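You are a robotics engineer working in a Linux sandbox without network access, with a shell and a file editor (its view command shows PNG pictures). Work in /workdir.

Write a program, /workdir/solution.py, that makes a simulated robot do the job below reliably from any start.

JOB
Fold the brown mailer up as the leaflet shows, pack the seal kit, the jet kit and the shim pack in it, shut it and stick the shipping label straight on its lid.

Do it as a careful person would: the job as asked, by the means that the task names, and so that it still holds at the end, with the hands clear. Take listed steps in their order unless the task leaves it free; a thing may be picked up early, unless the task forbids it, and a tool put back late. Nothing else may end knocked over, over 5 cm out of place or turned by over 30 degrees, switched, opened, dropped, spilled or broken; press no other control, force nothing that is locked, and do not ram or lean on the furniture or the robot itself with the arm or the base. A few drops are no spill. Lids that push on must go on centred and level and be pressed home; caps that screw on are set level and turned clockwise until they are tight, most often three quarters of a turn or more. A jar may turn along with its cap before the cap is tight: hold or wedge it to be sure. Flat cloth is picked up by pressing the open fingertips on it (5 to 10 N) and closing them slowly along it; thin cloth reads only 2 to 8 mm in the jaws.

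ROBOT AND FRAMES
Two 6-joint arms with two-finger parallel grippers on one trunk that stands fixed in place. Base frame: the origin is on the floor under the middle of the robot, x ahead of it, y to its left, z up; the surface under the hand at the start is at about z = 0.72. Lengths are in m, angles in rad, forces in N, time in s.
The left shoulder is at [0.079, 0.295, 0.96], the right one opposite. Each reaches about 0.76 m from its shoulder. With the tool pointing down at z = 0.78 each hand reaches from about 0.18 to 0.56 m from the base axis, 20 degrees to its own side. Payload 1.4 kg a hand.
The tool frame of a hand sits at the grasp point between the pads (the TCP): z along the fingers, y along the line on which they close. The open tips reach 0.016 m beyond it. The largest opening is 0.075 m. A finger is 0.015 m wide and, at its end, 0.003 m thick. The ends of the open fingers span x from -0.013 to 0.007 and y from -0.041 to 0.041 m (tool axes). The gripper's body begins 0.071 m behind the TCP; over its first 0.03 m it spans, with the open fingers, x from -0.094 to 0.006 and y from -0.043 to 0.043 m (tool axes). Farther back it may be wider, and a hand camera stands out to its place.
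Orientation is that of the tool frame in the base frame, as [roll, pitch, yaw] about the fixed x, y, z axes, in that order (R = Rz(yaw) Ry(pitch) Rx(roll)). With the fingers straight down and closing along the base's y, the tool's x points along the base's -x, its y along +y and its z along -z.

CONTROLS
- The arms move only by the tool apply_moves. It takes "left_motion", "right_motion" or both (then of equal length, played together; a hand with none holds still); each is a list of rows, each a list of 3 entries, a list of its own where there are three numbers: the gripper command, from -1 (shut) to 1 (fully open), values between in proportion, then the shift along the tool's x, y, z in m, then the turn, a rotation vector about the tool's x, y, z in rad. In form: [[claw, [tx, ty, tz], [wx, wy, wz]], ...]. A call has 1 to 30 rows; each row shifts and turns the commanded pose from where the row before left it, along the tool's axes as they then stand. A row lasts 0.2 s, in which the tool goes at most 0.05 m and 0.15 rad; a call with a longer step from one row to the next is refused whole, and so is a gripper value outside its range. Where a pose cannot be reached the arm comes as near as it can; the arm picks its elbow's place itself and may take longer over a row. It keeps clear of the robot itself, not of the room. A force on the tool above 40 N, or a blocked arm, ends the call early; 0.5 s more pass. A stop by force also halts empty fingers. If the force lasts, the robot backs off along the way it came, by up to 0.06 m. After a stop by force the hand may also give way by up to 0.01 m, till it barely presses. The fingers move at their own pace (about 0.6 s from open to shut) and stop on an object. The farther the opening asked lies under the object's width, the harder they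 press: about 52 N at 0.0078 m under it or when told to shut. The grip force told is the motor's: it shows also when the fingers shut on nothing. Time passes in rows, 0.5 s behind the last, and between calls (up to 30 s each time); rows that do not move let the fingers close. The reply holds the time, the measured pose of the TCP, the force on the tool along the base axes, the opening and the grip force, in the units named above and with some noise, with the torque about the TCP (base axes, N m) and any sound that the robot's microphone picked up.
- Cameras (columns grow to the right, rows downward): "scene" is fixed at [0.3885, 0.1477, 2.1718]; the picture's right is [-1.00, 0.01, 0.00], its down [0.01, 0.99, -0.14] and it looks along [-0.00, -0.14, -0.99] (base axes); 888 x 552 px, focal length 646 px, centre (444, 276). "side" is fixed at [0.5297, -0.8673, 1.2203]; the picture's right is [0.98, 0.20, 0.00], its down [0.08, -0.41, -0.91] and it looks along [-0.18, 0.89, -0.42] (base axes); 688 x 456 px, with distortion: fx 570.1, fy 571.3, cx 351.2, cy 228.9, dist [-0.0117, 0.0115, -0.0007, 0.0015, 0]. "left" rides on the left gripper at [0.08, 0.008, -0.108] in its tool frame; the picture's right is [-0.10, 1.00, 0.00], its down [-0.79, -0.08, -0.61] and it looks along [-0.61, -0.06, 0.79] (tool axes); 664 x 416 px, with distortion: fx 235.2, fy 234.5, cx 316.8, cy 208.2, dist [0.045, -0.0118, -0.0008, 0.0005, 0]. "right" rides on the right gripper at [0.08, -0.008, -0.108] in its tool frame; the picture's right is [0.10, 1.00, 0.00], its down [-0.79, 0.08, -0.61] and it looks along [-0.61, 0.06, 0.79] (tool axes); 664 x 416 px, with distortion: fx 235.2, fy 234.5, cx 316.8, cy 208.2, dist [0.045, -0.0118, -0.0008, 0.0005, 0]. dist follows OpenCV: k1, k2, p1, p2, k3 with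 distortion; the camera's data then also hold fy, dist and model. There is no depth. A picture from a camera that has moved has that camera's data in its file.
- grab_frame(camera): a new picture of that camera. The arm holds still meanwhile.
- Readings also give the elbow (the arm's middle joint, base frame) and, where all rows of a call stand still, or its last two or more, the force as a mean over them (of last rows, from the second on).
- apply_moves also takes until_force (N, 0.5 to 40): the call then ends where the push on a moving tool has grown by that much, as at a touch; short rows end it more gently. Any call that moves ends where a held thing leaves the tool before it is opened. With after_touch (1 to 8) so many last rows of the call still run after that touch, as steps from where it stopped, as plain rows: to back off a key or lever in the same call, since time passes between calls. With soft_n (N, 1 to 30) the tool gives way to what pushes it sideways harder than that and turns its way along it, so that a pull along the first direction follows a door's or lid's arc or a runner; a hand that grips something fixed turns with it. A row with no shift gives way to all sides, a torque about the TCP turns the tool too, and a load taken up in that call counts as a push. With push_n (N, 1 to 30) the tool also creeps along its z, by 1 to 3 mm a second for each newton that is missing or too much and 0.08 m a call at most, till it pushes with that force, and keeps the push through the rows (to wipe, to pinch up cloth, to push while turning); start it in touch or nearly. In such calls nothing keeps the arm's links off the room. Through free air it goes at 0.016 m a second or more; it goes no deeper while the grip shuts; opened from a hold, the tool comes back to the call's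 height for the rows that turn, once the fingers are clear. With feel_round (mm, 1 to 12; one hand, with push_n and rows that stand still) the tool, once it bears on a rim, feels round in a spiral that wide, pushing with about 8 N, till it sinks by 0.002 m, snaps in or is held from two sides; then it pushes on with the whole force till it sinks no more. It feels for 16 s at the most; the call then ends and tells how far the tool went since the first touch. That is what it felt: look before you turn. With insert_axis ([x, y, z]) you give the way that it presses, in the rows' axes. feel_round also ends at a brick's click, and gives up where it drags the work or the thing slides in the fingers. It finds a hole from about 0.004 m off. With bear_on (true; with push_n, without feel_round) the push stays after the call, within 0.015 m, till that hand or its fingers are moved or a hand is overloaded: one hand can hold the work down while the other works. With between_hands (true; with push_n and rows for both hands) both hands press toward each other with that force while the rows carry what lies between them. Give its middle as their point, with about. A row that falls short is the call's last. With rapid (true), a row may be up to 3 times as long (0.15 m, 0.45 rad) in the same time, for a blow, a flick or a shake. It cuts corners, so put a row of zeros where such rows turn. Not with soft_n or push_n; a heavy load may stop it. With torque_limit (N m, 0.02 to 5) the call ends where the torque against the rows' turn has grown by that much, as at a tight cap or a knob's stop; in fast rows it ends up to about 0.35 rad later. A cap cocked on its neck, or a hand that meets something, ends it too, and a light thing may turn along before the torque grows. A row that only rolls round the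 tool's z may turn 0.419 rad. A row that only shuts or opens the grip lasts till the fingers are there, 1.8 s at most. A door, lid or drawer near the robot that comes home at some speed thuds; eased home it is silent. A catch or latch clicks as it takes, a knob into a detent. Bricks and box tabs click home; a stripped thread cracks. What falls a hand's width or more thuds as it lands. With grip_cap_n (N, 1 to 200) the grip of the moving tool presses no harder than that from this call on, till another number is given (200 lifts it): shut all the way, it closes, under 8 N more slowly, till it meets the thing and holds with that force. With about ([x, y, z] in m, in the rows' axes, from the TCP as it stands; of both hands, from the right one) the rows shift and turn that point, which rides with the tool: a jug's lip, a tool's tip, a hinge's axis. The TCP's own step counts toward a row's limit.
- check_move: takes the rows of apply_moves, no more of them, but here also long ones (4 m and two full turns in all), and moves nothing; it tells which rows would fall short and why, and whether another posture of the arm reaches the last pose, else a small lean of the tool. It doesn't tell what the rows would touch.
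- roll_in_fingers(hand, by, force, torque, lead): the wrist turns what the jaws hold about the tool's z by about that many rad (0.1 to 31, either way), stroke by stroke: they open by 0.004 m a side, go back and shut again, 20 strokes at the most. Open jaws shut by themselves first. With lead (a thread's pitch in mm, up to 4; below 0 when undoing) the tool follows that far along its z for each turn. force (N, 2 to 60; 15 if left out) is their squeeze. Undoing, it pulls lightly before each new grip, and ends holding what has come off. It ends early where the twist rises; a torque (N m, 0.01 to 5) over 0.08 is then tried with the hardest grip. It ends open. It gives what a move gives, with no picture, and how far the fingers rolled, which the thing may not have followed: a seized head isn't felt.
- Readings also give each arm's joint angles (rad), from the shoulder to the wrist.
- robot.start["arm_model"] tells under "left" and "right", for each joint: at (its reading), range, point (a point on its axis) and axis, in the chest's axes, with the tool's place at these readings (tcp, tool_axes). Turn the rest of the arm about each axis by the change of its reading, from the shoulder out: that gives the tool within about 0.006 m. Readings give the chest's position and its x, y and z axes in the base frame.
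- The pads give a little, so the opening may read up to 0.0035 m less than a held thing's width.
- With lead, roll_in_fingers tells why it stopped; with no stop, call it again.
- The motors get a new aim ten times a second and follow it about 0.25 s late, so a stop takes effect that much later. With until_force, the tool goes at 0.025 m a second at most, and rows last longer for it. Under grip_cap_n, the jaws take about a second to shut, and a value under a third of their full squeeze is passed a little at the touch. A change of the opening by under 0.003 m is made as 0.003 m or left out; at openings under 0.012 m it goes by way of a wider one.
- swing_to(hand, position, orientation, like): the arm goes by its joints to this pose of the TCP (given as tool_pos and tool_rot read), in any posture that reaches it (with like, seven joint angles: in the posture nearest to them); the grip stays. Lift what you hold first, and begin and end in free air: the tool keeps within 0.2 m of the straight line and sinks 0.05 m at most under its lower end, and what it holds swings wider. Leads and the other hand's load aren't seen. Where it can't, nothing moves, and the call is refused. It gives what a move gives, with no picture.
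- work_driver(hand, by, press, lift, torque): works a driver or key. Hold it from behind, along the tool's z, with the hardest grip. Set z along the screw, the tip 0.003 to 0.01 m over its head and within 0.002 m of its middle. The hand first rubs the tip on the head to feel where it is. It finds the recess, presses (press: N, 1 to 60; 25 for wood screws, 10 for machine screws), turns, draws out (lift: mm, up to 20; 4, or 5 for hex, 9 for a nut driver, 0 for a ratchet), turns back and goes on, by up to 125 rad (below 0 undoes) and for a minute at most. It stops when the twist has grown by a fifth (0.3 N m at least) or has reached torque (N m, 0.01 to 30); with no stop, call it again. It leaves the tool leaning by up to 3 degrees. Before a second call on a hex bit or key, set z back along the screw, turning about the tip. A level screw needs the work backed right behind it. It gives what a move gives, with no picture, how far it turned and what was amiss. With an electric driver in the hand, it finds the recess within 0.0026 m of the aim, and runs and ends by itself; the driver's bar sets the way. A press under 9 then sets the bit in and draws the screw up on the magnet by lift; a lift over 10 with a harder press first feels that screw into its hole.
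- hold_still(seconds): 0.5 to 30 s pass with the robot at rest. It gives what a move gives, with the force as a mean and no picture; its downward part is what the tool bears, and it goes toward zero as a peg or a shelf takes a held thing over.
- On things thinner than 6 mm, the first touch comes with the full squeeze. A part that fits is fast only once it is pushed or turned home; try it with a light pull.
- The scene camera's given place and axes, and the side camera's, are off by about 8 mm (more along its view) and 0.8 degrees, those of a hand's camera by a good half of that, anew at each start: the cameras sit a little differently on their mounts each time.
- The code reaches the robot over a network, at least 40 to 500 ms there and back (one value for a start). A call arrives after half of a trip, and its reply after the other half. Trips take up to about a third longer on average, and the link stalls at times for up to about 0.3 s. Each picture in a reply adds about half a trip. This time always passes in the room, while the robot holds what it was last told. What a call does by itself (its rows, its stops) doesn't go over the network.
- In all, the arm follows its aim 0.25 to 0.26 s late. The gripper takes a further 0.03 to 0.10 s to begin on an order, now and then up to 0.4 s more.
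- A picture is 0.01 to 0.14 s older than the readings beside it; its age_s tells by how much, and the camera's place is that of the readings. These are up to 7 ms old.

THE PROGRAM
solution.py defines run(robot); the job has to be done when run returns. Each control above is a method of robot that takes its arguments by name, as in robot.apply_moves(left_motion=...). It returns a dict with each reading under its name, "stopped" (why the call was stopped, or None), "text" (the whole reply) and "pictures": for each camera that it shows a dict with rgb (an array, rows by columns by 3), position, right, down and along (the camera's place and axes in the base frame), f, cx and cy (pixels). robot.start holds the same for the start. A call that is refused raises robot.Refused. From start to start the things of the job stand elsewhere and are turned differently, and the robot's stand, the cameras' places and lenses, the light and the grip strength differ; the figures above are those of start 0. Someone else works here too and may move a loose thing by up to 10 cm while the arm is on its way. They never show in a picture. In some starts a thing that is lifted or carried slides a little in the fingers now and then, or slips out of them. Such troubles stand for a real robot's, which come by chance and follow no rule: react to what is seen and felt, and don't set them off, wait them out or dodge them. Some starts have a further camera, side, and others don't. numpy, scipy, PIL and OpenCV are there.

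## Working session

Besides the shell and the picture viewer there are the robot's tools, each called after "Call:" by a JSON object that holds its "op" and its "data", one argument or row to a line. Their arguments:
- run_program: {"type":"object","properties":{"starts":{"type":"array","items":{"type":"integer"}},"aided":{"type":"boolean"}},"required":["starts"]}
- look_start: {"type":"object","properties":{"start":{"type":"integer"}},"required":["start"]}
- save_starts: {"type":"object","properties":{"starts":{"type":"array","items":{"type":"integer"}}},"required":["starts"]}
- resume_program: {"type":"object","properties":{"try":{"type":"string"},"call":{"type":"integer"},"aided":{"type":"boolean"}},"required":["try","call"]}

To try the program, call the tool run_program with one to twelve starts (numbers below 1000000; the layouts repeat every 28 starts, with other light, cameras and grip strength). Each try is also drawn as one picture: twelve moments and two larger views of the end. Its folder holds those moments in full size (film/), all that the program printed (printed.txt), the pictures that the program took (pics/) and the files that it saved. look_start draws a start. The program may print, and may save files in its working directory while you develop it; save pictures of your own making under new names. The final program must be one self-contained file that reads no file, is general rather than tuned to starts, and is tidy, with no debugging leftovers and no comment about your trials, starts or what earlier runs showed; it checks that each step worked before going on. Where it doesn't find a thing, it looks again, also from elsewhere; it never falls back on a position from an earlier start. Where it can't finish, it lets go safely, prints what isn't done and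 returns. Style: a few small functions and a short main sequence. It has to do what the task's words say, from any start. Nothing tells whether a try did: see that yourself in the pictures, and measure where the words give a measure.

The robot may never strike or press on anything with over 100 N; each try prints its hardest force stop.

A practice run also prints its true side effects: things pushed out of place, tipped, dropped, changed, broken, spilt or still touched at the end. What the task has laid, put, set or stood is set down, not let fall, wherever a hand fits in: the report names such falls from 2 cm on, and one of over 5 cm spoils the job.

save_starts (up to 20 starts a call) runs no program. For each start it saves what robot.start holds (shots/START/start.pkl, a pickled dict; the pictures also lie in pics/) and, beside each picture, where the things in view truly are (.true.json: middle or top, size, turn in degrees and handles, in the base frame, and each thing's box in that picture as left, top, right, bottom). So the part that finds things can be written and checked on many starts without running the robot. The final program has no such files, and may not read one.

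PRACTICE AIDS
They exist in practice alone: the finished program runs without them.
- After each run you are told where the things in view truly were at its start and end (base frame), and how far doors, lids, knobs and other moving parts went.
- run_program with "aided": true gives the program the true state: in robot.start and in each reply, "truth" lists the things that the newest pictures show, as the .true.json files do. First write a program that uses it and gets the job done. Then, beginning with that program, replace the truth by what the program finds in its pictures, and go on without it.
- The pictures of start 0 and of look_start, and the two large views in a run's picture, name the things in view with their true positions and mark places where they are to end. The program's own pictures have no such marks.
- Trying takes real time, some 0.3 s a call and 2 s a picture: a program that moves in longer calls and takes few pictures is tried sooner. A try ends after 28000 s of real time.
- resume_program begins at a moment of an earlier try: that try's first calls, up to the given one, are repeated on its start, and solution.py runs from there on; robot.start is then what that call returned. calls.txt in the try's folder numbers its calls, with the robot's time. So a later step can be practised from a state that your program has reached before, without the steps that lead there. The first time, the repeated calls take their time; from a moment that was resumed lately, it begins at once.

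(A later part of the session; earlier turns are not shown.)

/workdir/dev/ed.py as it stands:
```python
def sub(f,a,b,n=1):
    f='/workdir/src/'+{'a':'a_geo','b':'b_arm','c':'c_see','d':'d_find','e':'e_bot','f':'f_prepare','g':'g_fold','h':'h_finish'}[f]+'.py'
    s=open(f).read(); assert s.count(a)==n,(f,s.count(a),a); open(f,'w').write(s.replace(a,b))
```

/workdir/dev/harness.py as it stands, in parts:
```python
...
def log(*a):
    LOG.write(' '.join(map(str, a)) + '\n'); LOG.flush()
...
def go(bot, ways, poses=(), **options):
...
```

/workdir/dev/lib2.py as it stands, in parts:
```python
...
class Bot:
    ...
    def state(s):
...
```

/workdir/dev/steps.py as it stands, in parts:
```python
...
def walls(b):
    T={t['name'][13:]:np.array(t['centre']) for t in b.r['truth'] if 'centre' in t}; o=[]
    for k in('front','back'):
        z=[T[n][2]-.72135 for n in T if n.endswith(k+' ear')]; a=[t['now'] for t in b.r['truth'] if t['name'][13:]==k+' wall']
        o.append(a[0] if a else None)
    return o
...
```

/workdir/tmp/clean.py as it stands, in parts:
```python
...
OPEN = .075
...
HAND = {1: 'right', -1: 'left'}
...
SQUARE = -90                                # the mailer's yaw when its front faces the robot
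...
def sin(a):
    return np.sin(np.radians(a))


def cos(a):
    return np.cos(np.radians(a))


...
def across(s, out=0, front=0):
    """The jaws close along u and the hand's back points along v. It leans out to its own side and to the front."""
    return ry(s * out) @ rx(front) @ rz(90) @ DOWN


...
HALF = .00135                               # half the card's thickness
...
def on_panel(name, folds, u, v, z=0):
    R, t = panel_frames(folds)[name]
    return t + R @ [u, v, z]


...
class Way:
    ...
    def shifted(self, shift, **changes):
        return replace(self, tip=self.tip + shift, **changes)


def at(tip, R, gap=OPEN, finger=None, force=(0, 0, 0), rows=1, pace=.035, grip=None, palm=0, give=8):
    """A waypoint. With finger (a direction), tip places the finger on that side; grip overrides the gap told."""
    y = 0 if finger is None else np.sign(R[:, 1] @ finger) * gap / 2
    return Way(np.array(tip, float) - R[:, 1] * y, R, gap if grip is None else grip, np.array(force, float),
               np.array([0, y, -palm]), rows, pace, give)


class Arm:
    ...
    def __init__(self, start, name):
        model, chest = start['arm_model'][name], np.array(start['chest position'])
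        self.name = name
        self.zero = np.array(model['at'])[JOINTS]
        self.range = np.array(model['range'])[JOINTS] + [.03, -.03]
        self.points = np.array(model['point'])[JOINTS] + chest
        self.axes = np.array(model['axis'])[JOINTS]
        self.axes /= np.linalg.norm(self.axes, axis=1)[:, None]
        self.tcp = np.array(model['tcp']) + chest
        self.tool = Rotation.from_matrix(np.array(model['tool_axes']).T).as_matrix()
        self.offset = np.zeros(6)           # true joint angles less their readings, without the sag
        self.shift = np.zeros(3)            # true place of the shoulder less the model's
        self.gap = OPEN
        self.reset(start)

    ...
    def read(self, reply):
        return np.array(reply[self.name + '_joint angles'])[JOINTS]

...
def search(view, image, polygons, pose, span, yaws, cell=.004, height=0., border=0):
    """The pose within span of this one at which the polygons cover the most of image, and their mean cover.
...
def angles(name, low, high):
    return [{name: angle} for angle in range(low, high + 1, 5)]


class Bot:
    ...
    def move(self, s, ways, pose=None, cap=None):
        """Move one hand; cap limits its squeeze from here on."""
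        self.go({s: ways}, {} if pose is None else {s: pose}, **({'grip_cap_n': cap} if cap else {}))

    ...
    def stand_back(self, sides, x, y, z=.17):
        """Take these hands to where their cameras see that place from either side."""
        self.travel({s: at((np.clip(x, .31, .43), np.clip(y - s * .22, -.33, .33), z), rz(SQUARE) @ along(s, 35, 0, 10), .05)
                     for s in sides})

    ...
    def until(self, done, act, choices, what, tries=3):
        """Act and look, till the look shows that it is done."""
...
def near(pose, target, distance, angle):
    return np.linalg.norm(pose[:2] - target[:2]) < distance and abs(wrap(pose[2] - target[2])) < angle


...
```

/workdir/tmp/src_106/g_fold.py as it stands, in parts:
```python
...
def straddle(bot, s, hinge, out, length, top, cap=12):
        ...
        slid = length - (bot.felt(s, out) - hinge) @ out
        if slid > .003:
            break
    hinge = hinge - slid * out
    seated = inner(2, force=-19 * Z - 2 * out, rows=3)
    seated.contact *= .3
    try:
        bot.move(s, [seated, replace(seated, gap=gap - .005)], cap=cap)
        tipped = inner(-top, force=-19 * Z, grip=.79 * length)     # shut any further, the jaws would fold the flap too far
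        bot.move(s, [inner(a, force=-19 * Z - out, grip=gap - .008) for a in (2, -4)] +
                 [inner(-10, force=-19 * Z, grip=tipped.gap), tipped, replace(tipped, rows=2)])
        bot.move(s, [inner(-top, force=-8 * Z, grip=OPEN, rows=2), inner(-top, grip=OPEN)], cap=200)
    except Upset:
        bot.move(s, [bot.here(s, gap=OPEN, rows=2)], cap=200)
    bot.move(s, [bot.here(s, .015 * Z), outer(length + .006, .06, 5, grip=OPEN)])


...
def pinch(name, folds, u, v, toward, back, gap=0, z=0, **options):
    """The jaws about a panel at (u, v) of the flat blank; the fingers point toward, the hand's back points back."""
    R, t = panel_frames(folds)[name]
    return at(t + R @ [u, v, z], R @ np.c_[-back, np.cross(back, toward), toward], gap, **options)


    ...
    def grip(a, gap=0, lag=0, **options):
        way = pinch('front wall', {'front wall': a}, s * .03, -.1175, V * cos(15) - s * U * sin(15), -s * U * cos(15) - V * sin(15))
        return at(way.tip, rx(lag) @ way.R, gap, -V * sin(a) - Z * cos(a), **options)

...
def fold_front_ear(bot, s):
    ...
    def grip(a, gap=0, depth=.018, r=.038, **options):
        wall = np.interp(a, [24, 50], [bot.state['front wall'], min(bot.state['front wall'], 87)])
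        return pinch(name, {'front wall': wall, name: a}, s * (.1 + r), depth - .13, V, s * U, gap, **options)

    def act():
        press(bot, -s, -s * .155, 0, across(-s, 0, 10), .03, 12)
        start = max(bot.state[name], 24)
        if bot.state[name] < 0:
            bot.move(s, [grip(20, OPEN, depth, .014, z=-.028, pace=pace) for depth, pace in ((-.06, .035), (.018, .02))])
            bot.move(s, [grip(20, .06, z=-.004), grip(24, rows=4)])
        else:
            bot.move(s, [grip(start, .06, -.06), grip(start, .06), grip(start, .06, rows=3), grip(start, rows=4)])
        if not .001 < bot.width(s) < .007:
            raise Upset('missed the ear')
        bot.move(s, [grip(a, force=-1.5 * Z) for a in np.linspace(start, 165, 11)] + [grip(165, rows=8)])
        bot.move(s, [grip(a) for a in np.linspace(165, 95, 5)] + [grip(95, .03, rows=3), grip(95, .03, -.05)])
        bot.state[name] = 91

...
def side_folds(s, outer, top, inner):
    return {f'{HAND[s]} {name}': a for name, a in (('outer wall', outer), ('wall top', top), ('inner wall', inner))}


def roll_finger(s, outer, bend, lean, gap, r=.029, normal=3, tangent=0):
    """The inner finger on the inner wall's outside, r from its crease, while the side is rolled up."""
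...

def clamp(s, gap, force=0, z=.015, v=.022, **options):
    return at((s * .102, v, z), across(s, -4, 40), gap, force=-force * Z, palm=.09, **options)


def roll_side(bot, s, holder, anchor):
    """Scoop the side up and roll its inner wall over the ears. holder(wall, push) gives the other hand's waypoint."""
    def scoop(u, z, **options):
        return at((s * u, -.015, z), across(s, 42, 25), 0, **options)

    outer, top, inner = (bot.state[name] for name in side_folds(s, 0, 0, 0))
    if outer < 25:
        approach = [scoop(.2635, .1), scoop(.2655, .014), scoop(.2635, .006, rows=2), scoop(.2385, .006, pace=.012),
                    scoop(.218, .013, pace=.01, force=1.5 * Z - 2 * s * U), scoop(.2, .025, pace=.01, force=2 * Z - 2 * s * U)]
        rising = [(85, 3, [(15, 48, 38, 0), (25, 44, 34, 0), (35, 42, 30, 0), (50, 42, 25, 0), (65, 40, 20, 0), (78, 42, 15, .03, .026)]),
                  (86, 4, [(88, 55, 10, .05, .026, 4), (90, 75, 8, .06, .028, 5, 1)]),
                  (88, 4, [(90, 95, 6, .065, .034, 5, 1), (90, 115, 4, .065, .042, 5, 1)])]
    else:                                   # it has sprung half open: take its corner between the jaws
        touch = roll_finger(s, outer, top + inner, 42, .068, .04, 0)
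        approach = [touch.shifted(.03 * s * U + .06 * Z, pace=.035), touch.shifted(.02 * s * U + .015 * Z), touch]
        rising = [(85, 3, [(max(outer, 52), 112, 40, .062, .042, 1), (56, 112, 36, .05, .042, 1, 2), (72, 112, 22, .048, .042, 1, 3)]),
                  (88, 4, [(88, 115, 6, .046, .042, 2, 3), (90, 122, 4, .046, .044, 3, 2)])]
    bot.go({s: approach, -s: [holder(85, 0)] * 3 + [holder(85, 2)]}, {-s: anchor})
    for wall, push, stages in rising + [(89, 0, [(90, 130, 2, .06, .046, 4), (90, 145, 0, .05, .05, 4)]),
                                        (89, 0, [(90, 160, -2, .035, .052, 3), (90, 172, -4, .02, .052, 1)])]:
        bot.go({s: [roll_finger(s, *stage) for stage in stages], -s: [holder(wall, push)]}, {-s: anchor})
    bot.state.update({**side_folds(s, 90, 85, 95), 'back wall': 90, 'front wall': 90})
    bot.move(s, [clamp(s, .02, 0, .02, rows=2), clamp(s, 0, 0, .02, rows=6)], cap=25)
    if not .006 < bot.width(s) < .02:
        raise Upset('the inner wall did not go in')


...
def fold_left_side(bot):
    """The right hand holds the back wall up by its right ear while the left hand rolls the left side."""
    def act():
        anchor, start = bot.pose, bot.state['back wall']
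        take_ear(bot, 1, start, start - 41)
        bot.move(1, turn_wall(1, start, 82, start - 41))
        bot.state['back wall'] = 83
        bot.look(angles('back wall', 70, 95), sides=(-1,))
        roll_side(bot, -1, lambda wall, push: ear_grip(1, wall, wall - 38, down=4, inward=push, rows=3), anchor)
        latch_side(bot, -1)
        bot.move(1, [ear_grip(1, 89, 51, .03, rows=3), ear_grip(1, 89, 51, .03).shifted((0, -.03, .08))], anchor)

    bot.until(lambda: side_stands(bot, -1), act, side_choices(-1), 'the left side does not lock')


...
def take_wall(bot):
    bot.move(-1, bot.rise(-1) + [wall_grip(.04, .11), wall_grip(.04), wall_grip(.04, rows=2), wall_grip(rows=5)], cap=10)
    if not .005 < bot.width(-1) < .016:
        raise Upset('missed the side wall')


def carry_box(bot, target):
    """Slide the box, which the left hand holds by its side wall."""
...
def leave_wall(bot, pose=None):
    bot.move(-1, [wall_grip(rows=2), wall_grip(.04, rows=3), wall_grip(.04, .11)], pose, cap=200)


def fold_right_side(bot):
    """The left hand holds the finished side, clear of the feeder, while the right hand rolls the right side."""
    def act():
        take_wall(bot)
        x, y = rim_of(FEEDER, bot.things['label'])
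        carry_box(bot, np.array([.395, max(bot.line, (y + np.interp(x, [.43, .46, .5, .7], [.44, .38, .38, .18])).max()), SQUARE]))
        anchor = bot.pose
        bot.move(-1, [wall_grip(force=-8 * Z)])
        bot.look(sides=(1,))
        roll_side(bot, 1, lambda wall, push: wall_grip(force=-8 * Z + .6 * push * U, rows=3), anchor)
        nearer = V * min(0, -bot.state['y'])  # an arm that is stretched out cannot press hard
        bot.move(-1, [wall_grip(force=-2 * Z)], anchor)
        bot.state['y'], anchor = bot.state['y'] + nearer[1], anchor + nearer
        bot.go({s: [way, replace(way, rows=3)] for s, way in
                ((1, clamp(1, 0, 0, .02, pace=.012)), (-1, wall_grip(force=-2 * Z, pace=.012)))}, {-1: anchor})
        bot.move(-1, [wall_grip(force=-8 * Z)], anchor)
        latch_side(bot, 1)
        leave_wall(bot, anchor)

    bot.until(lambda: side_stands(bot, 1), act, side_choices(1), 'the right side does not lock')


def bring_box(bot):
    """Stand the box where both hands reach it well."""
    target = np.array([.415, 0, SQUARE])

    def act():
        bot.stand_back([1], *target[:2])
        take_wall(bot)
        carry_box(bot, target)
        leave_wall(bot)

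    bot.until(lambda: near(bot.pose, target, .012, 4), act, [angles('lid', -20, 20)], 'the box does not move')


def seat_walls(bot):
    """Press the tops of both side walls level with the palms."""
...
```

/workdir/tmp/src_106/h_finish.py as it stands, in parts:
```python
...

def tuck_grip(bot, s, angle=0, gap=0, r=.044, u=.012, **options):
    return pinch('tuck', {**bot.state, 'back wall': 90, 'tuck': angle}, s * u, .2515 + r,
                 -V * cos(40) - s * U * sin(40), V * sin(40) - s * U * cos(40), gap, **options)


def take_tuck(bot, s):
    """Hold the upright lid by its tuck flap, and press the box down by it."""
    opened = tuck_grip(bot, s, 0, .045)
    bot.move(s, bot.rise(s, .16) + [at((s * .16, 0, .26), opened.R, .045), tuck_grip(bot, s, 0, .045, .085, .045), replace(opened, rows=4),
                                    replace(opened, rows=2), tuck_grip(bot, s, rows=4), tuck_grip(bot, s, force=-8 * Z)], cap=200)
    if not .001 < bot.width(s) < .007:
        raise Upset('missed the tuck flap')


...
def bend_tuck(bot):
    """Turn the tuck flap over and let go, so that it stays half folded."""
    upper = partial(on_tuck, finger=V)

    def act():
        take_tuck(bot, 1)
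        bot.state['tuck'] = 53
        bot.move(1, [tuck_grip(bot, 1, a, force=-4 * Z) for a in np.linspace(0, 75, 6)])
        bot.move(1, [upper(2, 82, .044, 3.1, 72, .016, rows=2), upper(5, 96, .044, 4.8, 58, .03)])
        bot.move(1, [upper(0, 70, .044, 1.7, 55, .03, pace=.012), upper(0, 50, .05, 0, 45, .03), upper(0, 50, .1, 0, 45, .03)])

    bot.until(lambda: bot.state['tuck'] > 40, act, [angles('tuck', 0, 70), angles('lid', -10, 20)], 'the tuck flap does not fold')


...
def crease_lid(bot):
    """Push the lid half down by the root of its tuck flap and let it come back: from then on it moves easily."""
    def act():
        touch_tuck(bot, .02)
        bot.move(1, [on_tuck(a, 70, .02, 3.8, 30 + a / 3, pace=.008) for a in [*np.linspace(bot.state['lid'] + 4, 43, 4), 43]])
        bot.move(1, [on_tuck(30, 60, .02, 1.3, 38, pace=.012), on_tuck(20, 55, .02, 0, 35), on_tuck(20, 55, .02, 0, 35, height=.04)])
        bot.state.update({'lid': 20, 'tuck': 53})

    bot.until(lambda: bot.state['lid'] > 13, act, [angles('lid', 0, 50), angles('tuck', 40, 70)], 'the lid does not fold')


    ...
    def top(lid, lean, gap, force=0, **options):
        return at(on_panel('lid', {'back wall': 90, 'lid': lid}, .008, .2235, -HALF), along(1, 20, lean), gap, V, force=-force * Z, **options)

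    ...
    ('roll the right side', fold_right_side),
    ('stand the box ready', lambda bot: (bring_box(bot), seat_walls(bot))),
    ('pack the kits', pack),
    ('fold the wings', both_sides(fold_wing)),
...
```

```bash
cd /workdir; python - <<'E'
import re,glob
for k,keys in (('3',('riw','liw')),('4',('rbe','lbe')),('6',('F',))):
  o=[]
  for f in sorted(glob.glob('runs/10[0-6]_start*/log.txt')):
    t=open(f).read()
    if f'==== {k} ' not in t: continue
    t=t.split(f'==== {k} ')[1].split('==== ')[0]
    cur={}; seq=[]
    for l in t.split('\n'):
        if not re.match(r'\d+ \d+s',l): continue
        before=dict(cur)
        cur.update(re.findall(r' (\w+)=(-?\d+)',l))
        if 'straddle' in l:
            m=re.search(r' ([RL]) .* w(\d+)',l); key=keys[0] if m[1]=='R' else keys[-1]
            seq.append((int(m[2]),int(cur.get(key,0)),int(re.search(r'straddle:(\d+)',l)[1])))
    lines=sorted({s[2] for s in seq})
    for i,s in enumerate(seq):
        if len(lines)>3 and s[2]==lines[3] and i+2<len(seq): o.append((seq[i-1][1],s[0],s[1],seq[i+2][1]))
  print(k,' '.join('%d:w%d>%d>%d'%x for x in sorted(o,key=lambda x:x[2])))
E
```

```text
3 0:w54>3>3 0:w57>4>4 0:w55>4>4 0:w55>5>5 0:w57>5>5 0:w59>11>11 0:w70>34>11 0:w70>35>12 0:w70>35>12 0:w70>35>12 0:w70>36>12 0:w70>36>13 0:w70>36>12 0:w70>36>12 0:w69>36>13 0:w70>36>13 3:w70>37>13 0:w64>38>14 0:w70>38>13 0:w70>38>14 0:w70>38>14 0:w65>39>15 0:w70>39>14 0:w65>41>15 6:w70>42>17 6:w65>46>18 6:w69>46>18 6:w65>47>19 5:w65>48>20 12:w64>52>24 13:w63>55>23 13:w63>55>24 14:w62>56>24 14:w63>56>24 13:w63>56>24 14:w63>57>25 14:w62>57>24 17:w65>57>25 14:w63>58>25 14:w62>58>26 13:w62>58>25 13:w62>58>26 15:w62>59>26 13:w61>60>27 16:w61>61>28 15:w61>61>28 16:w61>61>27 15:w60>62>27 17:w54>77>37
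4 0:w45>14>14 2:w53>44>19 2:w53>44>19 2:w53>44>19 2:w52>44>19 2:w52>45>21 2:w53>45>20 2:w53>45>17 2:w53>45>18 2:w53>45>15 0:w53>45>19 2:w53>45>14 2:w54>46>23 2:w53>46>17 2:w54>46>23 4:w53>46>20 2:w53>46>22 0:w56>48>23 0:w59>49>22 2:w58>49>22 0:w59>50>23 2:w58>51>23 2:w60>52>23 2:w59>52>23
6 0:w58>8>8 2:w55>12>12 0:w55>12>12 0:w57>13>13 0:w57>13>13 0:w55>14>14 0:w55>14>14 0:w55>15>15 2:w59>16>16 2:w55>16>16 0:w55>16>16 2:w67>42>17 10:w66>52>22 12:w65>54>23 12:w65>57>25 13:w64>58>26 14:w64>59>28 15:w63>63>29 16:w62>65>31
```

```bash
cd /workdir; grep -nE "^   ck|====" runs/106_start57/log.txt | sed -n '/==== 10/,/==== 11/p' | cut -c1-100; grep -E "^   ck|====" runs/106_start64/log.txt | tail -6 | cut -c1-100; cat dev/harness.py | sed -n 1,200p | grep -nE "OPT|ck" | cut -c1-200
```

```text
224:==== 10 roll the right side call 241 sim 594 real 1471
230:   ck 248
249:   ck 268
255:   ck 275
274:   ck 294
280:   ck 301
303:   ck 323
304:==== 11 stand the box ready call 323 sim 791 real 2160
   ck 350
==== 14 crease the tuck flap call 350 sim 893 real 2476
   ck 358
   ck 367
   ck 376
==== FAILED 14 GiveUp('the tuck flap does not fold')
4:import pickle, traceback, time, copy, glob, os, sys
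6:OPT = dict(resume=None, first=None, last=99, then=None, snap=())
8:SHORT = {'front wall': 'F', 'back wall': 'B', 'lid': 'LID', 'tuck': 'TK'}
14:    fs = [f for f in traceback.extract_stack() if f.filename.endswith('solution.py') and f.lineno < NLINES and f.name not in ('go', 'play', 'travel', 'move', 'run', 'until', '<lambda>', '<listcomp>
22:            n = t['name'].replace('brown mailer ', '').replace('lid wing', 'wing').replace('lid tuck', 'tuck').replace('tuck flap', 'tuck')
34:            if k == 'check_move' and 'short' in r['text']: log(s.n, 'check', where(), r['text'][:150].replace('\n', ' '))
51:    t = bot.robot.T[k]; return f"{ab(k)}{t['now']:.1f}" + '?' * (t['n'] < bot.robot.n - len(OPT.get('cams', [])))
52:_go, _track, _View, _look, _survey = Bot.go, track, View.__init__, Bot.look, survey
60:        o.append(f"{a.name[0].upper()} {mm(axes.T @ (p - origin))} e{mm(axes.T @ (p - a.tip(a.q)[0]))} F{mm(axes.T @ bot.reply[a.name + '_force'], 1)} w{bot.width(s) * 1000:.0f}" + (' r' + mm(axes.
62:    if any(k in wh for k in OPT['snap']):
63:        for c in OPT.get('cams', ['side']):
66:    if ('latch' in wh or OPT.get('tab')) and bot.robot.T:
67:        s = OPT.get('tab') or next(iter(ways)); a, b, c = (bot.robot.T[f'{HAND[s]} {k}']['now'] for k in ('outer wall', 'wall top', 'inner wall'))
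68:        o.append(f"TAB {103.5 + 70.8 * cos(a) + 6.7 * cos(a + b) + 72.5 * cos(a + b + c):.2f},{1.35 + 70.8 * sin(a) + 6.7 * sin(a + b) + 72.5 * sin(a + b + c):.2f} o{a:.1f} t{b:.1f} {fresh(bot, 'ba
77:def track(views, state, choices, span):
78:    t = time.process_time(); new = _track(views, state, choices, span); spy = BOT.robot
80:    pickle.dump(LOOKS, open('looks.pkl', 'wb'))
88:    _look(bot, *a, **k); checkpoint(bot, 'c'); log('   ck', bot.robot.last[0])
109:def checkpoint(bot, name):
111:    pickle.dump((d, {s: vars(a) for s, a in bot.arms.items()}, {k: v for k, v in bot.reply.items() if k != 'pictures'}, bot.robot.last[0], STEP[0], bot.robot.T), open(f'ck_{name}_{bot.robot.last[1
115:    if OPT['resume']:
116:        cks = [pickle.load(open(f, 'rb')) for f in sorted(glob.glob(f"/workdir/runs/*/ck_*_{robot.start['time_s']}.pkl"))]
117:        d, arms, reply, spy.n, first, spy.T = pickle.load(open('/workdir/runs/' + OPT['ck'], 'rb')) if OPT.get('ck') else [c for c in cks if np.allclose(c[2]['left_joint angles'], robot.start['lef
121:        vars(bot).setdefault('last', {}); vars(bot).setdefault('clicks', 0); vars(bot).setdefault('busy', 1); vars(bot).setdefault('doubted', {})
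124:    BOT = bot; first = first if OPT['first'] is None else OPT['first']
126:        if OPT['then']: OPT['then'](bot)
127:        for i, (name, step) in list(enumerate(STEPS))[first:OPT['last'] + 1]:
129:            if i: checkpoint(bot, f's{i}')
132:        STEP[0] += 1; checkpoint(bot, f's{STEP[0]}'); log(f'==== END call {spy.n} sim {spy.t:.0f} real {time.time() - T0:.0f}')
136:        if not OPT.get('stay'): bot.back_off()
138:        log(traceback.format_exc()); print(traceback.format_exc()[-400:])
```

```bash
cd /workdir; cat src/f_prepare.py
```

```text
# ---------------------------------------------------------------- making ready

def calibrate(bot):
    """Find the blank, and from pictures of it learn where the cameras and the fingertips truly are."""
    views = []
    for u, v, z, R in [(.25, 0, .17, lambda s: along(s, 20)), (.15, 0, .11, lambda s: across(s, 0, 35)),
                       (.18, .12, .12, lambda s: across(s, 0, 20)), (.14, .12, .2, lambda s: along(s, 35, 0, 45)),
                       (.14, .05, .22, lambda s: along(s, 40, 30))]:
        centre = (np.clip(bot.state['x'], .33, .38), np.clip(bot.state['y'], -.08, .02), SQUARE)
        bot.go({s: [at((s * u, v, z), R(s)), at((s * u, v, z), R(s), rows=2)] for s in HAND}, dict.fromkeys(HAND, centre))
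        if not views:
            views.append(bot.view())
            pose, _ = search(views[0], views[0].card, outlines({}), (.4, -.05, 0), .3, np.arange(-180, 180, 3), .005, border=3)
            bot.state.update(zip(POSE_SPREAD, pose))
        views += [bot.view(s) for s in HAND]
    state, spread = bot.state, {**POSE_SPREAD, **spread_of('scene', [.01] * 3 + [.8] * 3)}
    for name in HAND.values():
        mount = mount_shift([view for view in views if view.name == name])
        state.update(spread_of(name, [0] * 7 + [-1, .9, 0, 0, 0, *mount]))
        spread.update(spread_of(name, [.004, .004, .002, .4, .4, .4, .6, .4, .5, 2, 2, 4]))
    bot.state, agreeing = fit(views, state, spread, (30, 30, 20, 12, 8, 5, 3, 3))
    for arm in bot.arms.values():
        fix = corrections(bot.state, arm.name)
        arm.shift, arm.offset = fix[:3], np.radians(fix[6:12])
    bot.table = table_outline(views[0].aim(bot.state))
    return min(agreeing) > 25


def survey(bot, *names):
    """Find these things from above, with the arms out of the way; what is hidden is sought with the arms elsewhere."""
    missing = list(names)
    for x, u in (.26, .11), (.22, .48), (.33, .25):
        bot.travel({s: at((x, -s * u, .25), rz(SQUARE) @ across(s, 10, 10), .05) for s in HAND})
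        view = bot.view()
        bot.table = cv2.convexHull(np.vstack([bot.table, table_outline(view)]))
        view.crop(bot.table, [np.vstack([arm.chain(arm.q)[2], arm.tip(arm.q)[0]]) for arm in bot.arms.values()])
        for name in list(missing):
            if name == 'label':
                pose = find_label(view, (.5, -.38, 0), .25, 90)
            elif name == 'board':
                pose = board_under_kits(view, bot.state) if bot.board_home is None else find_board(view, bot.state, bot.things[name], .2)
            else:
                pose = find_kit(view, name, (.45, .2, 0), .4)
            if pose is not None:
                bot.things[name] = pose
                missing.remove(name)
        if not missing:
            return
    raise GiveUp(f'the {missing[0]} is not to be seen')


def size_up(bot):
    if not (calibrate(bot) or calibrate(bot)):
        raise GiveUp('the blank is not to be seen')
    survey(bot, 'label', 'board')
    bot.line = np.clip(feeder_side(bot.things['label']) + .31, -.04, .09)


def near(pose, target, distance, angle):
    return np.linalg.norm(pose[:2] - target[:2]) < distance and abs(wrap(pose[2] - target[2])) < angle


def confirmed(bot, name, seen, angle=180):
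    """The thing's pose as a hand's camera has seen it from near; failing that, the one on which two surveys agree."""
    pose = bot.things[name]
    if seen is not None and near(seen, pose, .027, angle):
        return seen
    if name in bot.doubted and near(bot.doubted.pop(name), pose, .008, 4):
        return pose
    bot.doubted[name] = pose
    raise Upset(f'the {name} is not where it was')


def path(pose, target, n=6):
    return np.linspace(pose, [*target[:2], pose[2] + wrap(target[2] - pose[2])], n)


def rail_grip(pose, end, sign, z=.017, gap=0, **options):
    """The left hand at the board's rail, towards that end of it, leaning as far as its reach asks."""
    tip = place((end * .04, RAIL, z), pose) - TABLE * Z
    ray, direction = tip[:2] - shoulder(-1), pose[2] + 90 - sign * 90
    lean = np.interp(np.linalg.norm(ray), [.4, .56], [6, 35])
    ahead = ray @ [cos(direction), sin(direction)] / np.linalg.norm(ray)
    return at(tip, heading(direction, lean * np.clip(3 * ahead, -.5, 1)), gap, **options)


def slide_board(bot, target):
    """Take the board by its rail and slide it there."""
    def ways(end, sign):
        poses = path(bot.things['board'], target)
        over, down = (rail_grip(poses[0], end, sign, z, .036, pace=pace) for z, pace in ((.11, .035), (.017, .015)))
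        return [[over, replace(over, rows=2)], [down, replace(down, rows=3), replace(down, gap=0, rows=5)],
                [rail_grip(pose, end, sign, pace=.015) for pose in [*poses, poses[-1], poses[-1]]],
                [rail_grip(poses[-1], end, sign, z, .036, rows=3) for z in (.017, .12)]]

    def radius(end):
        return np.linalg.norm(rail_grip(bot.things['board'], end, 1).tip[:2] - shoulder(-1))

    outward = 1 if cos(path(bot.things['board'], target, 3)[1, 2] + 10) > 0 else -1
    options = [(end, sign) for sign in (outward, -outward) for end in sorted((1, -1), key=radius)]
    bot.move(-1, bot.rise(-1))
    option = next((option for option in options if bot.can(-1, sum(ways(*option), []), WORLD)), None)
    if option is None:
        raise GiveUp('the board is out of reach')
    bot.move(-1, ways(*option)[0], WORLD)
    seen = confirmed(bot, 'board', find_board(bot.view(-1), bot.state, bot.things['board'], .03), 6)
    rail = rz(seen[2]) @ U                  # the hand's camera may not see both of its ends
    bot.things['board'] = seen = seen - rail * (rail @ (seen - bot.things['board']))
    _, grip, slide, leave = ways(*option)
    bot.move(-1, grip, WORLD, cap=30)
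    if not .006 < bot.width(-1) < .018:
        raise Upset('missed the rail')
    if bot.board_home is None:
        bot.board_home = seen
    bot.things['board'] = target
    bot.move(-1, slide, WORLD)
    pull = np.zeros(3)
    for _ in range(4):
        lag = (slide[-1].tip - place(bot.felt(-1), bot.pose)) * [1, 1, 0]
        if np.linalg.norm(lag) > .006:
            pull += 170 * lag
            bot.move(-1, [replace(slide[-1], force=pull.copy(), rows=3)], WORLD)
    bot.move(-1, [replace(slide[-1], rows=2)] + leave, WORLD, cap=200)


def bring_board(bot, target, distance, angle):
    for tries_left in range(4, -1, -1):
        if near(bot.things['board'], target, distance, angle):
            return
        if not tries_left:
            raise GiveUp('the board does not move')
        try:
            slide_board(bot, target)
        except Upset:
            bot.back_off()
        survey(bot, 'board')


def park_board(bot):
    bring_board(bot, parking(bot.things['board'], bot.line, bot.table), .018, 8)
    bot.look()


def put_board_back(bot):
    if bot.board_home is not None:
        x, y = rim_of(BOARD[0], bot.board_home)
        room = (y + np.maximum(x - .49, 0) * 5).min() - .135
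        if room < bot.state['y']:
            bring_mailer(bot, bot.state['x'], room - .005)
        survey(bot, 'board')
        bring_board(bot, bot.board_home, .02, 10)


def drag(bot, target):
    """Press two closed grippers on the blank, or on the shut box, and slide it there."""
    def stance(s, pose, z=0., **options):
        tip = place(points[s] + z * Z, pose) - TABLE * Z
        out, front = np.interp(s * tip[1], [-.05, .15], [10, 25]), np.interp(tip[0], [.3, .52], [0, 28])
        return at(tip, rz(SQUARE) @ across(s, out, front), 0, **options)

    poses = path(bot.pose, target, 4)
    x, y, yaw = bot.pose
    if bot.state['lid'] > 45:
        points = {s: (s * .085, 0, LID_TOP) for s in HAND}
    elif bot.state['back wall'] > 5:
        points = {s: (s * .145, 0, .003) for s in HAND}
    else:
        points = {s: rz(-yaw) @ (max(.04, .31 - x), -s * .11 - y / 4, .003) for s in HAND}
    ways = {s: bot.rise(s, .12, WORLD) + [stance(s, poses[0], .09), stance(s, poses[0], .012), stance(s, poses[0], pace=.01),
                                          stance(s, poses[0], force=-10 * Z)] for s in HAND}
    bot.go(ways, dict.fromkeys(HAND, WORLD))
    bot.state.update(zip(POSE_SPREAD, poses[-1]))
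    pulls, poses = dict.fromkeys(HAND, 0), [*poses[1:], poses[-1]]
    for _ in range(4):
        lags = {s: rz(target[2]) @ (points[s] - bot.felt(s)) * [1, 1, 0] for s in HAND}
        lags = {s: lag * (np.linalg.norm(lag) > .004) for s, lag in lags.items()}
        if not np.any(list(lags.values())):
            break
        pulls = {s: .8 * pulls[s] + 4 * lag / (np.linalg.norm(lag) + .006) for s, lag in lags.items()}
        bot.go({s: [stance(s, pose, force=pulls[s] - 10 * Z, rows=3, pace=.015) for pose in poses] for s in HAND},
               dict.fromkeys(HAND, WORLD))
        poses = poses[-1:]


def bring_mailer(bot, x, y=None):
    target = np.array([x, bot.line if y is None else y, SQUARE])
    bot.until(lambda: near(bot.pose, target, .012, 3.5), lambda: drag(bot, target), [], 'the mailer does not move', 7)


def table_front(bot):
    return next(x for x in np.arange(.05, .4, .004) if cv2.pointPolygonTest(bot.table, (x, bot.line), False) > 0)
```

```bash
cd /workdir/dev; cat > /tmp/x.py <<'E'
from ed import sub
sub('b', """        self.points = np.array(model['point'])""", """        self.range[2, 0] = .42              # the elbow is never stretched quite straight
        self.points = np.array(model['point'])""")
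sub('g', "grip=.79 * length)     # shut", "grip=length - .009)    # shut")
sub('g', "bot.move(s, [grip(20, .06, z=-.004), grip(24, rows=4)])", "bot.move(s, [grip(20, .06, z=-.004, rows=rows) for rows in (1, 3)] + [grip(24, rows=4)])")
sub('g', '''def clamp(s, gap''', '''def lift_finger(s, outer, lean, gap, force):
    """The outer finger on the outer wall's outside, near its top."""
    tip = on_panel(HAND[s] + ' outer wall', side_folds(s, outer, 0, 0), s * .158, .008, -HALF)
    return at(tip, across(s, lean, 25 + outer / 6.5), gap, s * U, force=force * (Z * cos(outer) - s * U * sin(outer)), pace=.014)


def clamp(s, gap''')
a=open('/workdir/src/g_fold.py').read()
i=a.index("    outer, top, inner = (bot.state[name] for name in side_folds"); j=a.index("    bot.state.update({**side_folds(s, 90, 85, 95)")
sub('g', a[i:j], '''    def rolled(*stages):
        return [roll_finger(s, *stage) for stage in stages]

    outer = bot.state[HAND[s] + ' outer wall']
    if outer < 25:
        approach = [scoop(.2635, .1), scoop(.2655, .014), scoop(.2635, .006, rows=2), scoop(.2385, .006, pace=.012),
                    scoop(.218, .013, pace=.01, force=1.5 * Z - 2 * s * U), scoop(.2, .025, pace=.01, force=2 * Z - 2 * s * U)]
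        rising = [(85, 3, rolled((15, 48, 38, 0), (25, 44, 34, 0), (35, 42, 30, 0), (50, 42, 25, 0), (65, 40, 20, 0), (78, 42, 15, .03, .026))),
                  (86, 4, rolled((88, 55, 10, .05, .026, 4), (90, 75, 8, .06, .028, 5, 1))),
                  (88, 4, rolled((90, 95, 6, .065, .034, 5, 1), (90, 115, 4, .065, .042, 5, 1)))]
    else:                                   # it has sprung half open: pressed on, its inner wall would drag the ears along
        touch = lift_finger(s, outer - 5, 45, OPEN, 0)
        approach = [touch.shifted(.04 * s * U + .07 * Z, pace=.035), touch.shifted(.03 * s * U + .02 * Z), touch]
        rising = [(85, 5, [lift_finger(s, max(a, outer), lean, OPEN, force) for a, lean, force in ((60, 40, 1.5), (75, 33, 2.5), (90, 26, 4))]),
                  (88, 6, [lift_finger(s, 90, 12, .06, 4)] + rolled((90, 122, 4, .05, .044, 3, 2)))]
    bot.go({s: approach, -s: [holder(85, 0)] * 3 + [holder(85, 2)]}, {-s: anchor})
    for wall, push, ways in rising + [(89, 0, rolled((90, 130, 2, .06, .046, 4), (90, 145, 0, .05, .05, 4))),
                                      (89, 0, rolled((90, 160, -2, .035, .052, 3), (90, 172, -4, .02, .052, 1)))]:
        bot.go({s: ways, -s: [holder(wall, push)]}, {-s: anchor})
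''')
sub('g', "'the left side does not lock')", "'the left side does not lock', 4)")
sub('g', "'the right side does not lock')", "'the right side does not lock', 4)")
sub('h', '''def tuck_grip(bot, s, angle=0, gap=0, r=.044, u=.012, **options):
    return pinch('tuck', {**bot.state, 'back wall': 90, 'tuck': angle}, s * u''', '''def tuck_grip(bot, s, gap=0, r=.044, u=.012, turned=0, **options):
    return pinch('tuck', {**bot.state, 'back wall': 90, 'tuck': bot.state['tuck'] + turned}, s * u''')
sub('h', "tuck_grip(bot, s, 0, .045", "tuck_grip(bot, s, .045", 4)
sub('h', '''        bot.state['tuck'] = 53
        bot.move(1, [tuck_grip(bot, 1, a, force=-4 * Z) for a in np.linspace(0, 75, 6)])
''', '''        bot.move(1, [tuck_grip(bot, 1, turned=a, force=-4 * Z) for a in np.linspace(0, 75 - bot.state['tuck'], 6)])
        bot.state['tuck'] = 53
''')
sub('h', "bot.state['tuck'] > 40, act", "bot.state['tuck'] > 34, act")
sub('h', "angles('tuck', 40, 70)", "angles('tuck', 30, 70)")
sub('g', '''def bring_box(bot):
    """Stand the box where both hands reach it well."""''', '''def bring_box(bot):
    """Stand the box where both hands reach it well."""''')
sub('h', """    ('stand the box ready', lambda bot: (bring_box(bot), seat_walls(bot))),
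""", """    ('stand the box ready', ready_box),
""")
sub('g', '''def bring_box(bot):
    """Stand the box where both hands reach it well."""
    target = np.array([.415, 0, SQUARE])

    def act():
        bot.stand_back([1], *target[:2])
        take_wall(bot)
        carry_box(bot, target)
        leave_wall(bot)

    bot.until(lambda: near(bot.pose, target, .012, 4), act, [angles('lid', -20, 20)], 'the box does not move')


''', '')
a=open('/workdir/src/g_fold.py').read()
open('/workdir/src/g_fold.py','w').write(a.rstrip('\n')+'''


def ready_box(bot):
    """Stand the box where both hands reach it well, and seat its walls."""
    target = np.array([.415, 0, SQUARE])

    def act():
        bot.stand_back([1], *target[:2])
        take_wall(bot)
        carry_box(bot, target)
        leave_wall(bot)

    bot.until(lambda: near(bot.pose, target, .012, 4), act, [angles('lid', -20, 20)], 'the box does not move')
    seat_walls(bot)


''')
E
PYTHONPATH=. python /tmp/x.py; cd ..; dev/build && grep -n "tuck_grip" src/h_finish.py | cut -c1-170; time dev/mockall 2>&1 | tail -32 | cut -c1-150; sed -n 109,140p dev/harness.py | cut -c1-260
```

```text
70:def tuck_grip(bot, s, gap=0, r=.044, u=.012, turned=0, **options):
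77:    opened = tuck_grip(bot, s, .045)
78:    bot.move(s, bot.rise(s, .16) + [at((s * .16, 0, .26), opened.R, .045), tuck_grip(bot, s, .045, .085, .045), replace(opened, rows=4),
79:                                    replace(opened, rows=2), tuck_grip(bot, s, rows=4), tuck_grip(bot, s, force=-8 * Z)], cap=200)
85:    bot.move(s, [tuck_grip(bot, s, rows=2), tuck_grip(bot, s, .045, rows=3), tuck_grip(bot, s, .045, .085, .055),
137:        bot.move(1, [tuck_grip(bot, 1, turned=a, force=-4 * Z) for a in np.linspace(0, 75 - bot.state['tuck'], 6)])
 0:t=1151 1:t=1140 2:t=1148 3:t=1149 4:t=1145 5:t=1144 6:t=1154 7:t=1154 8:t=1151 9:t=1157 10:t=1149 11:t=1134 12:t=1149 13:t=1154 14:t=1146 15:t=1154
23:   2 drag:f180 slab 33 -1 10/12 7
25:   6 overfold_front_wall:g181 arms 12 4/5 8 5
0:   6 overfold_front_wall:g182 arms 12 12/15 8 5
1:   6 overfold_front_wall:g182 arms 11 12/15 8 5
3:   6 overfold_front_wall:g182 arms 11 12/15 8 5
6:   6 overfold_front_wall:g182 arms 11 12/15 8 5
7:   6 overfold_front_wall:g182 arms 10 12/15 8 5
13:   6 overfold_front_wall:g182 arms 11 12/15 8 5
15:   6 overfold_front_wall:g182 arms 11 12/15 8 5
17:   6 overfold_front_wall:g182 arms 11 12/15 8 5
21:   6 overfold_front_wall:g182 arms 11 12/15 8 5
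24:   6 overfold_front_wall:g182 arms 11 12/15 8 5
25:   6 overfold_front_wall:g182 arms 9 11/15 8 5
2:   9 roll_side:g270 board 6 -1 body 16/26
10:   9 roll_side:g270 board 5 -1 fing 16/26
13:   9 roll_side:g270 board 6 -1 body 16/26
16:   9 roll_side:g270 board 4 -1 fing 16/26
23:   9 roll_side:g270 board 3 -1 fing 16/26
27:   9 roll_side:g270 board 8 -1 fing 16/26
8:   17 peel_label:h216 slab 33 1 19/37 9
19:   17 peel_label:h216 slab 31 1 19/37 9
def checkpoint(bot, name):
    d = {k: v for k, v in vars(bot).items() if k not in ('robot', 'arms', 'reply', 'last')}
    pickle.dump((d, {s: vars(a) for s, a in bot.arms.items()}, {k: v for k, v in bot.reply.items() if k != 'pictures'}, bot.robot.last[0], STEP[0], bot.robot.T), open(f'ck_{name}_{bot.robot.last[1]}.pkl', 'wb'))
def run(robot):
    global LOG, BOT
    LOG = open('log.txt', 'w'); spy = Spy(robot); first = 0
    if OPT['resume']:
        cks = [pickle.load(open(f, 'rb')) for f in sorted(glob.glob(f"/workdir/runs/*/ck_*_{robot.start['time_s']}.pkl"))]
        d, arms, reply, spy.n, first, spy.T = pickle.load(open('/workdir/runs/' + OPT['ck'], 'rb')) if OPT.get('ck') else [c for c in cks if np.allclose(c[2]['left_joint angles'], robot.start['left_joint angles'], atol=.003)][-1]
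        spy.last = spy.n, robot.start['time_s']
        bot = Bot.__new__(Bot); vars(bot).update(d, robot=spy, reply=reply, arms={s: Arm.__new__(Arm) for s in arms})
        for s in arms: vars(bot.arms[s]).update(arms[s])
        vars(bot).setdefault('last', {}); vars(bot).setdefault('clicks', 0); vars(bot).setdefault('busy', 1); vars(bot).setdefault('doubted', {})
    else:
        bot = Bot(spy)
    BOT = bot; first = first if OPT['first'] is None else OPT['first']
    try:
        if OPT['then']: OPT['then'](bot)
        for i, (name, step) in list(enumerate(STEPS))[first:OPT['last'] + 1]:
            STEP[0] = i; log(f'==== {i} {name} call {spy.last[0]} sim {spy.t:.0f} real {time.time() - T0:.0f}')
            if i: checkpoint(bot, f's{i}')
            step(bot)
            if i == 0: log('   CAL', *[f"{n} {np.round(corrections(bot.state, n) * ([1000] * 3 + [1] * 9 + [1000] * 3), 1).tolist()}" for n in ('scene', 'right', 'left')], f'line {bot.line:.3f} front {table_front(bot):.3f}')
        STEP[0] += 1; checkpoint(bot, f's{STEP[0]}'); log(f'==== END call {spy.n} sim {spy.t:.0f} real {time.time() - T0:.0f}')
        print('done', spy.n, round(spy.t))
    except (GiveUp, Upset, robot.Refused) as e:
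        log('==== FAILED', STEP[0], repr(e)); print('FAILED step', STEP[0], str(e)[:100], spy.n, round(spy.t))
        if not OPT.get('stay'): bot.back_off()
    except Exception:
        log(traceback.format_exc()); print(traceback.format_exc()[-400:])
    log('TRUTH', *[f"{ab(n)}={t['now']:.0f}" for n, t in spy.T.items() if 'now' in t])
real	3m3.463s
user	5m58.926s
sys	0m0.693s
```

```bash
cd /workdir; dev/build "OPT.update(resume=True, last=10, snap=('roll_side',), cams=['side'])"; ls runs/106_start57/pics | grep -c side
```

```text
2
```

Call:
{"op": "resume_program", "data": {
  "try": "runs/106_start57",
  "call": 268,
  "aided": true
}}

```text
start 57: the program ran to its end; ended at 726 s after 31 calls; force stops 1, the hardest at 40 N; side effects: post board was pushed out of place; picture: runs/107_start57/film.png
truly, at the start (base frame, m): brown mailer middle [0.358, 0.066, 0.721], turned -83.0 degrees; seal kit middle [0.661, 0.403, 0.74], turned 82.0 degrees; brown mailer inside top [0.361, 0.067, 0.723], turned -83.0 degrees; jet kit middle [0.502, 0.425, 0.74], turned 82.0 degrees; shim pack middle [0.582, 0.414, 0.74], turned 82.0 degrees; shipping label middle [0.553, -0.318, 0.795], turned -59.0 degrees; brown mailer right front ear middle [0.277, -0.072, 0.721], turned to 0.0 degrees (shut 90.0, open 0.0); brown mailer front wall middle [0.261, 0.055, 0.721], turned to 0.0 degrees (shut 90.0, open 0.0); brown mailer right outer wall middle [0.373, -0.072, 0.721], turned to 0.0 degrees (shut 90.0, open 0.0); brown mailer right wall top middle [0.378, -0.111, 0.721], turned to 0.0 degrees (shut 90.0, open 0.0); brown mailer right inner wall middle [0.382, -0.149, 0.721], turned to 0.0 degrees (shut 90.0, open 0.0); brown mailer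 right back ear middle [0.467, -0.05, 0.721], turned to 0.0 degrees (shut 90.0, open 0.0); brown mailer back wall middle [0.454, 0.077, 0.721], turned to -0.0 degrees (shut 90.0, open 0.0); brown mailer left front ear middle [0.248, 0.182, 0.721], turned to 0.0 degrees (shut 90.0, open 0.0); brown mailer left outer wall middle [0.342, 0.204, 0.721], turned to 0.0 degrees (shut 90.0, open 0.0); brown mailer right lid wing middle [0.563, -0.03, 0.721], turned to 0.0 degrees (shut 90.0, open 0.0)
truly, at the end (base frame, m): brown mailer middle [0.416, 0.005, 0.721], turned -88.0 degrees; seal kit middle [0.573, 0.402, 0.74], turned 83.0 degrees; brown mailer inside top [0.42, 0.005, 0.723], turned -88.0 degrees; jet kit middle [0.414, 0.42, 0.74], turned 83.0 degrees; shim pack middle [0.493, 0.411, 0.74], turned 83.0 degrees; shipping label middle [0.553, -0.318, 0.795], turned -59.0 degrees; brown mailer left lid wing middle [0.475, 0.125, 0.853], turned to 0.1 degrees (shut 90.0, open 0.0); brown mailer right lid wing middle [0.482, -0.112, 0.853], turned to -1.0 degrees (shut 90.0, open 0.0); brown mailer left wall top middle [0.413, 0.105, 0.793], turned to 79.5 degrees (shut 90.0, open 0.0); brown mailer right wall top middle [0.418, -0.095, 0.793], turned to 80.1 degrees (shut 90.0, open 0.0); brown mailer left outer wall middle [0.413, 0.108, 0.757], turned to 89.7 degrees (shut 90.0, open 0.0); brown mailer left inner wall middle [0.413, 0.101, 0.759], turned to 99.8 degrees (shut 90.0, open 0.0); brown mailer right outer wall middle [0.419, -0.099, 0.757], turned to 89.7 degrees (shut 90.0, open 0.0); brown mailer left back ear middle [0.447, 0.106, 0.756], turned to 89.6 degrees (shut 90.0, open 0.0); brown mailer left front ear middle [0.379, 0.104, 0.756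], turned to 89.6 degrees (shut 90.0, open 0.0); brown mailer right inner wall middle [0.418, -0.092, 0.759], turned to 99.2 degrees (shut 90.0, open 0.0)
truly, parts that move: brown mailer right front ear turns from 90 (shut) to 0 (open) degrees: 0 at the start, -37.1 to 165.8 on the way, 89.6 at the end; brown mailer front wall turns from 90 (shut) to 0 (open) degrees: 0 at the start, 0 to 143 on the way, 88.2 at the end; brown mailer right outer wall turns from 90 (shut) to 0 (open) degrees: 0 at the start, -0.9 to 90.6 on the way, 89.7 at the end; brown mailer right wall top turns from 90 (shut) to 0 (open) degrees: 0 at the start, 0 to 82.4 on the way, 80.1 at the end; brown mailer right inner wall turns from 90 (shut) to 0 (open) degrees: 0 at the start, -0.1 to 140.6 on the way, 99.2 at the end; brown mailer right back ear turns from 90 (shut) to 0 (open) degrees: 0 at the start, 0 to 172 on the way, 89.6 at the end; brown mailer back wall turns from 90 (shut) to 0 (open) degrees: -0 at the start, -0 to 90 on the way, 89.5 at the end; brown mailer left front ear turns from 90 (shut) to 0 (open) degrees: 0 at the start, -37.1 to 164 on the way, 89.6 at the end
done 299 724
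```

```bash
cd /workdir; dev/lg 107_start57 10 10 | cut -c1-175 | head -40
```

```text
==== 10 roll the right side call 268 sim 662 real 1784
269 670s take_wall:1301 L -100,5,35 e1,-0,0 F0,-1,-0 w10 M2,16,2/-0 rfe=90 F=88 row=51 rwt=26 riw=84 rbe=89 B=90 lfe=90 low=90 lwt=81 liw=99 lbe=90
270 673s carry_box:1312 L -94,6,34 e7,1,-1 F2,2,1 w10 M8,18,1/0
271 674s act:1326 L -94,5,33 e7,-0,-2 F1,5,3 w10 M8,18,1/0
   LOOK#0 pic2 397,104/-89.8 moved 2,-7/0.2 err -16,1/0.2
276 683s roll_side:1243 R 119,7,65 e1,-1,1 F2,-2,3 w75 L -99,3,33 e9,-1,-2 F1,1,5 w9 pic3 M1,15,1/-0
278 686s roll_side:1246 R 70,7,74 e-1,-1,2 F6,-4,2 w75 L -98,3,33 e10,-1,-2 F-1,0,6 w9 pic4 M1,15,2/-0 row=90
280 689s roll_side:1246 R 83,4,49 e-1,-4,-1 F1,-1,2 w50 L -100,3,33 e8,-1,-2 F-3,-0,6 w9 pic5 M-2,15,1/-0 row=85 riw=104
282 691s roll_side:1246 R 111,3,25 e19,-5,-6 F-1,-0,-0 w50 L -101,2,33 e7,-1,-2 F1,-1,5 w9 pic6 M1,14,1/-0 row=90 rwt=42 riw=127
284 693s roll_side:1246 R 100,5,22 e2,-3,0 F-0,-0,1 w20 L -100,2,33 e8,-2,-2 F1,-1,6 w10 pic7 M3,14,1/-0 rwt=46 riw=125
286 697s roll_side:1248 R 98,18,22 e-4,-4,2 F3,-3,3 w10 pic8 M-2,19,2/3 rwt=58 riw=122
287 699s act:1330 L -104,3,33 e4,-1,-2 F-1,-3,1 w10 M-2,19,2/3
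288 702s act:1332 R 92,22,22 e-10,-0,2 F-1,-1,1 w9 L -109,6,34 e-1,2,-0 F-2,-0,1 w10 M-9,24,2/3/T1
289 704s act:1334 L -108,5,33 e-0,1,-2 F-1,1,5 w10 M-9,24,2/3/T1
290 707s latch_side:1259 R 90,21,18 e-12,-1,3 F-3,1,17 w15 TAB 93.43,2.13 o89.8 t69.5 B89.5? F88.2? gap 15.0>15.1 g0 M-9,22,1/4 rwt=70 riw=108
291 709s latch_side:1264 R 92,24,22 e-10,2,7 F-2,-2,3 w12 TAB 96.66,2.16 o90.0 t68.0 B89.5? F88.2? gap 12.6>12.0 g0 M-9,22,1/4 rwt=68 riw=112
292 !! latch_side:1266  heard: click, click
292 712s latch_side:1266 R 93,18,15 e-9,-4,-0 F-2,0,21 w12 TAB 97.24,0.63 o89.7 t81.9 B89.5? F88.2? gap 12.6>11.8 g0 M-9,22,1/4 rwt=82 riw=98
293 715s latch_side:1268 R 92,18,14 e-10,-4,-1 F-2,-0,19 w15 TAB 97.11,0.57 o89.7 t82.4 B89.5? F88.2? gap 15.0>14.6 g0 M-9,22,1/4
294 717s latch_side:1269 R 102,-21,102 e-0,-1,2 F1,-1,-1 w30 TAB 96.01,0.85 o89.7 t80.1 B89.5? F88.2? gap 30.0>29.7 g0 M-7,18,1/2 rwt=80
295 720s leave_wall:1316 L -109,3,108 e-1,-1,-2 F0,0,-3 w40 M-5,19,1/2 lwt=80
   LOOK#1 pic11 400,7/-88.2 moved 3,7/1.6 err -16,2/-0.2 row 90>90(90) rwt 85>82(80) riw 95>95(99) B 90>89(90?)
==== END call 299 sim 724 real 2016
TRUTH rfe=90 F=88 row=90 rwt=80 riw=99 rbe=90 B=90 lfe=90 low=90 rw=-1 lwt=80 liw=100 lbe=90 lw=0 LID=-0 TK=0
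```

```bash
cd /workdir; cp -r src tmp/src_108
dev/build "OPT.update()"
```

```text
(no output)
```

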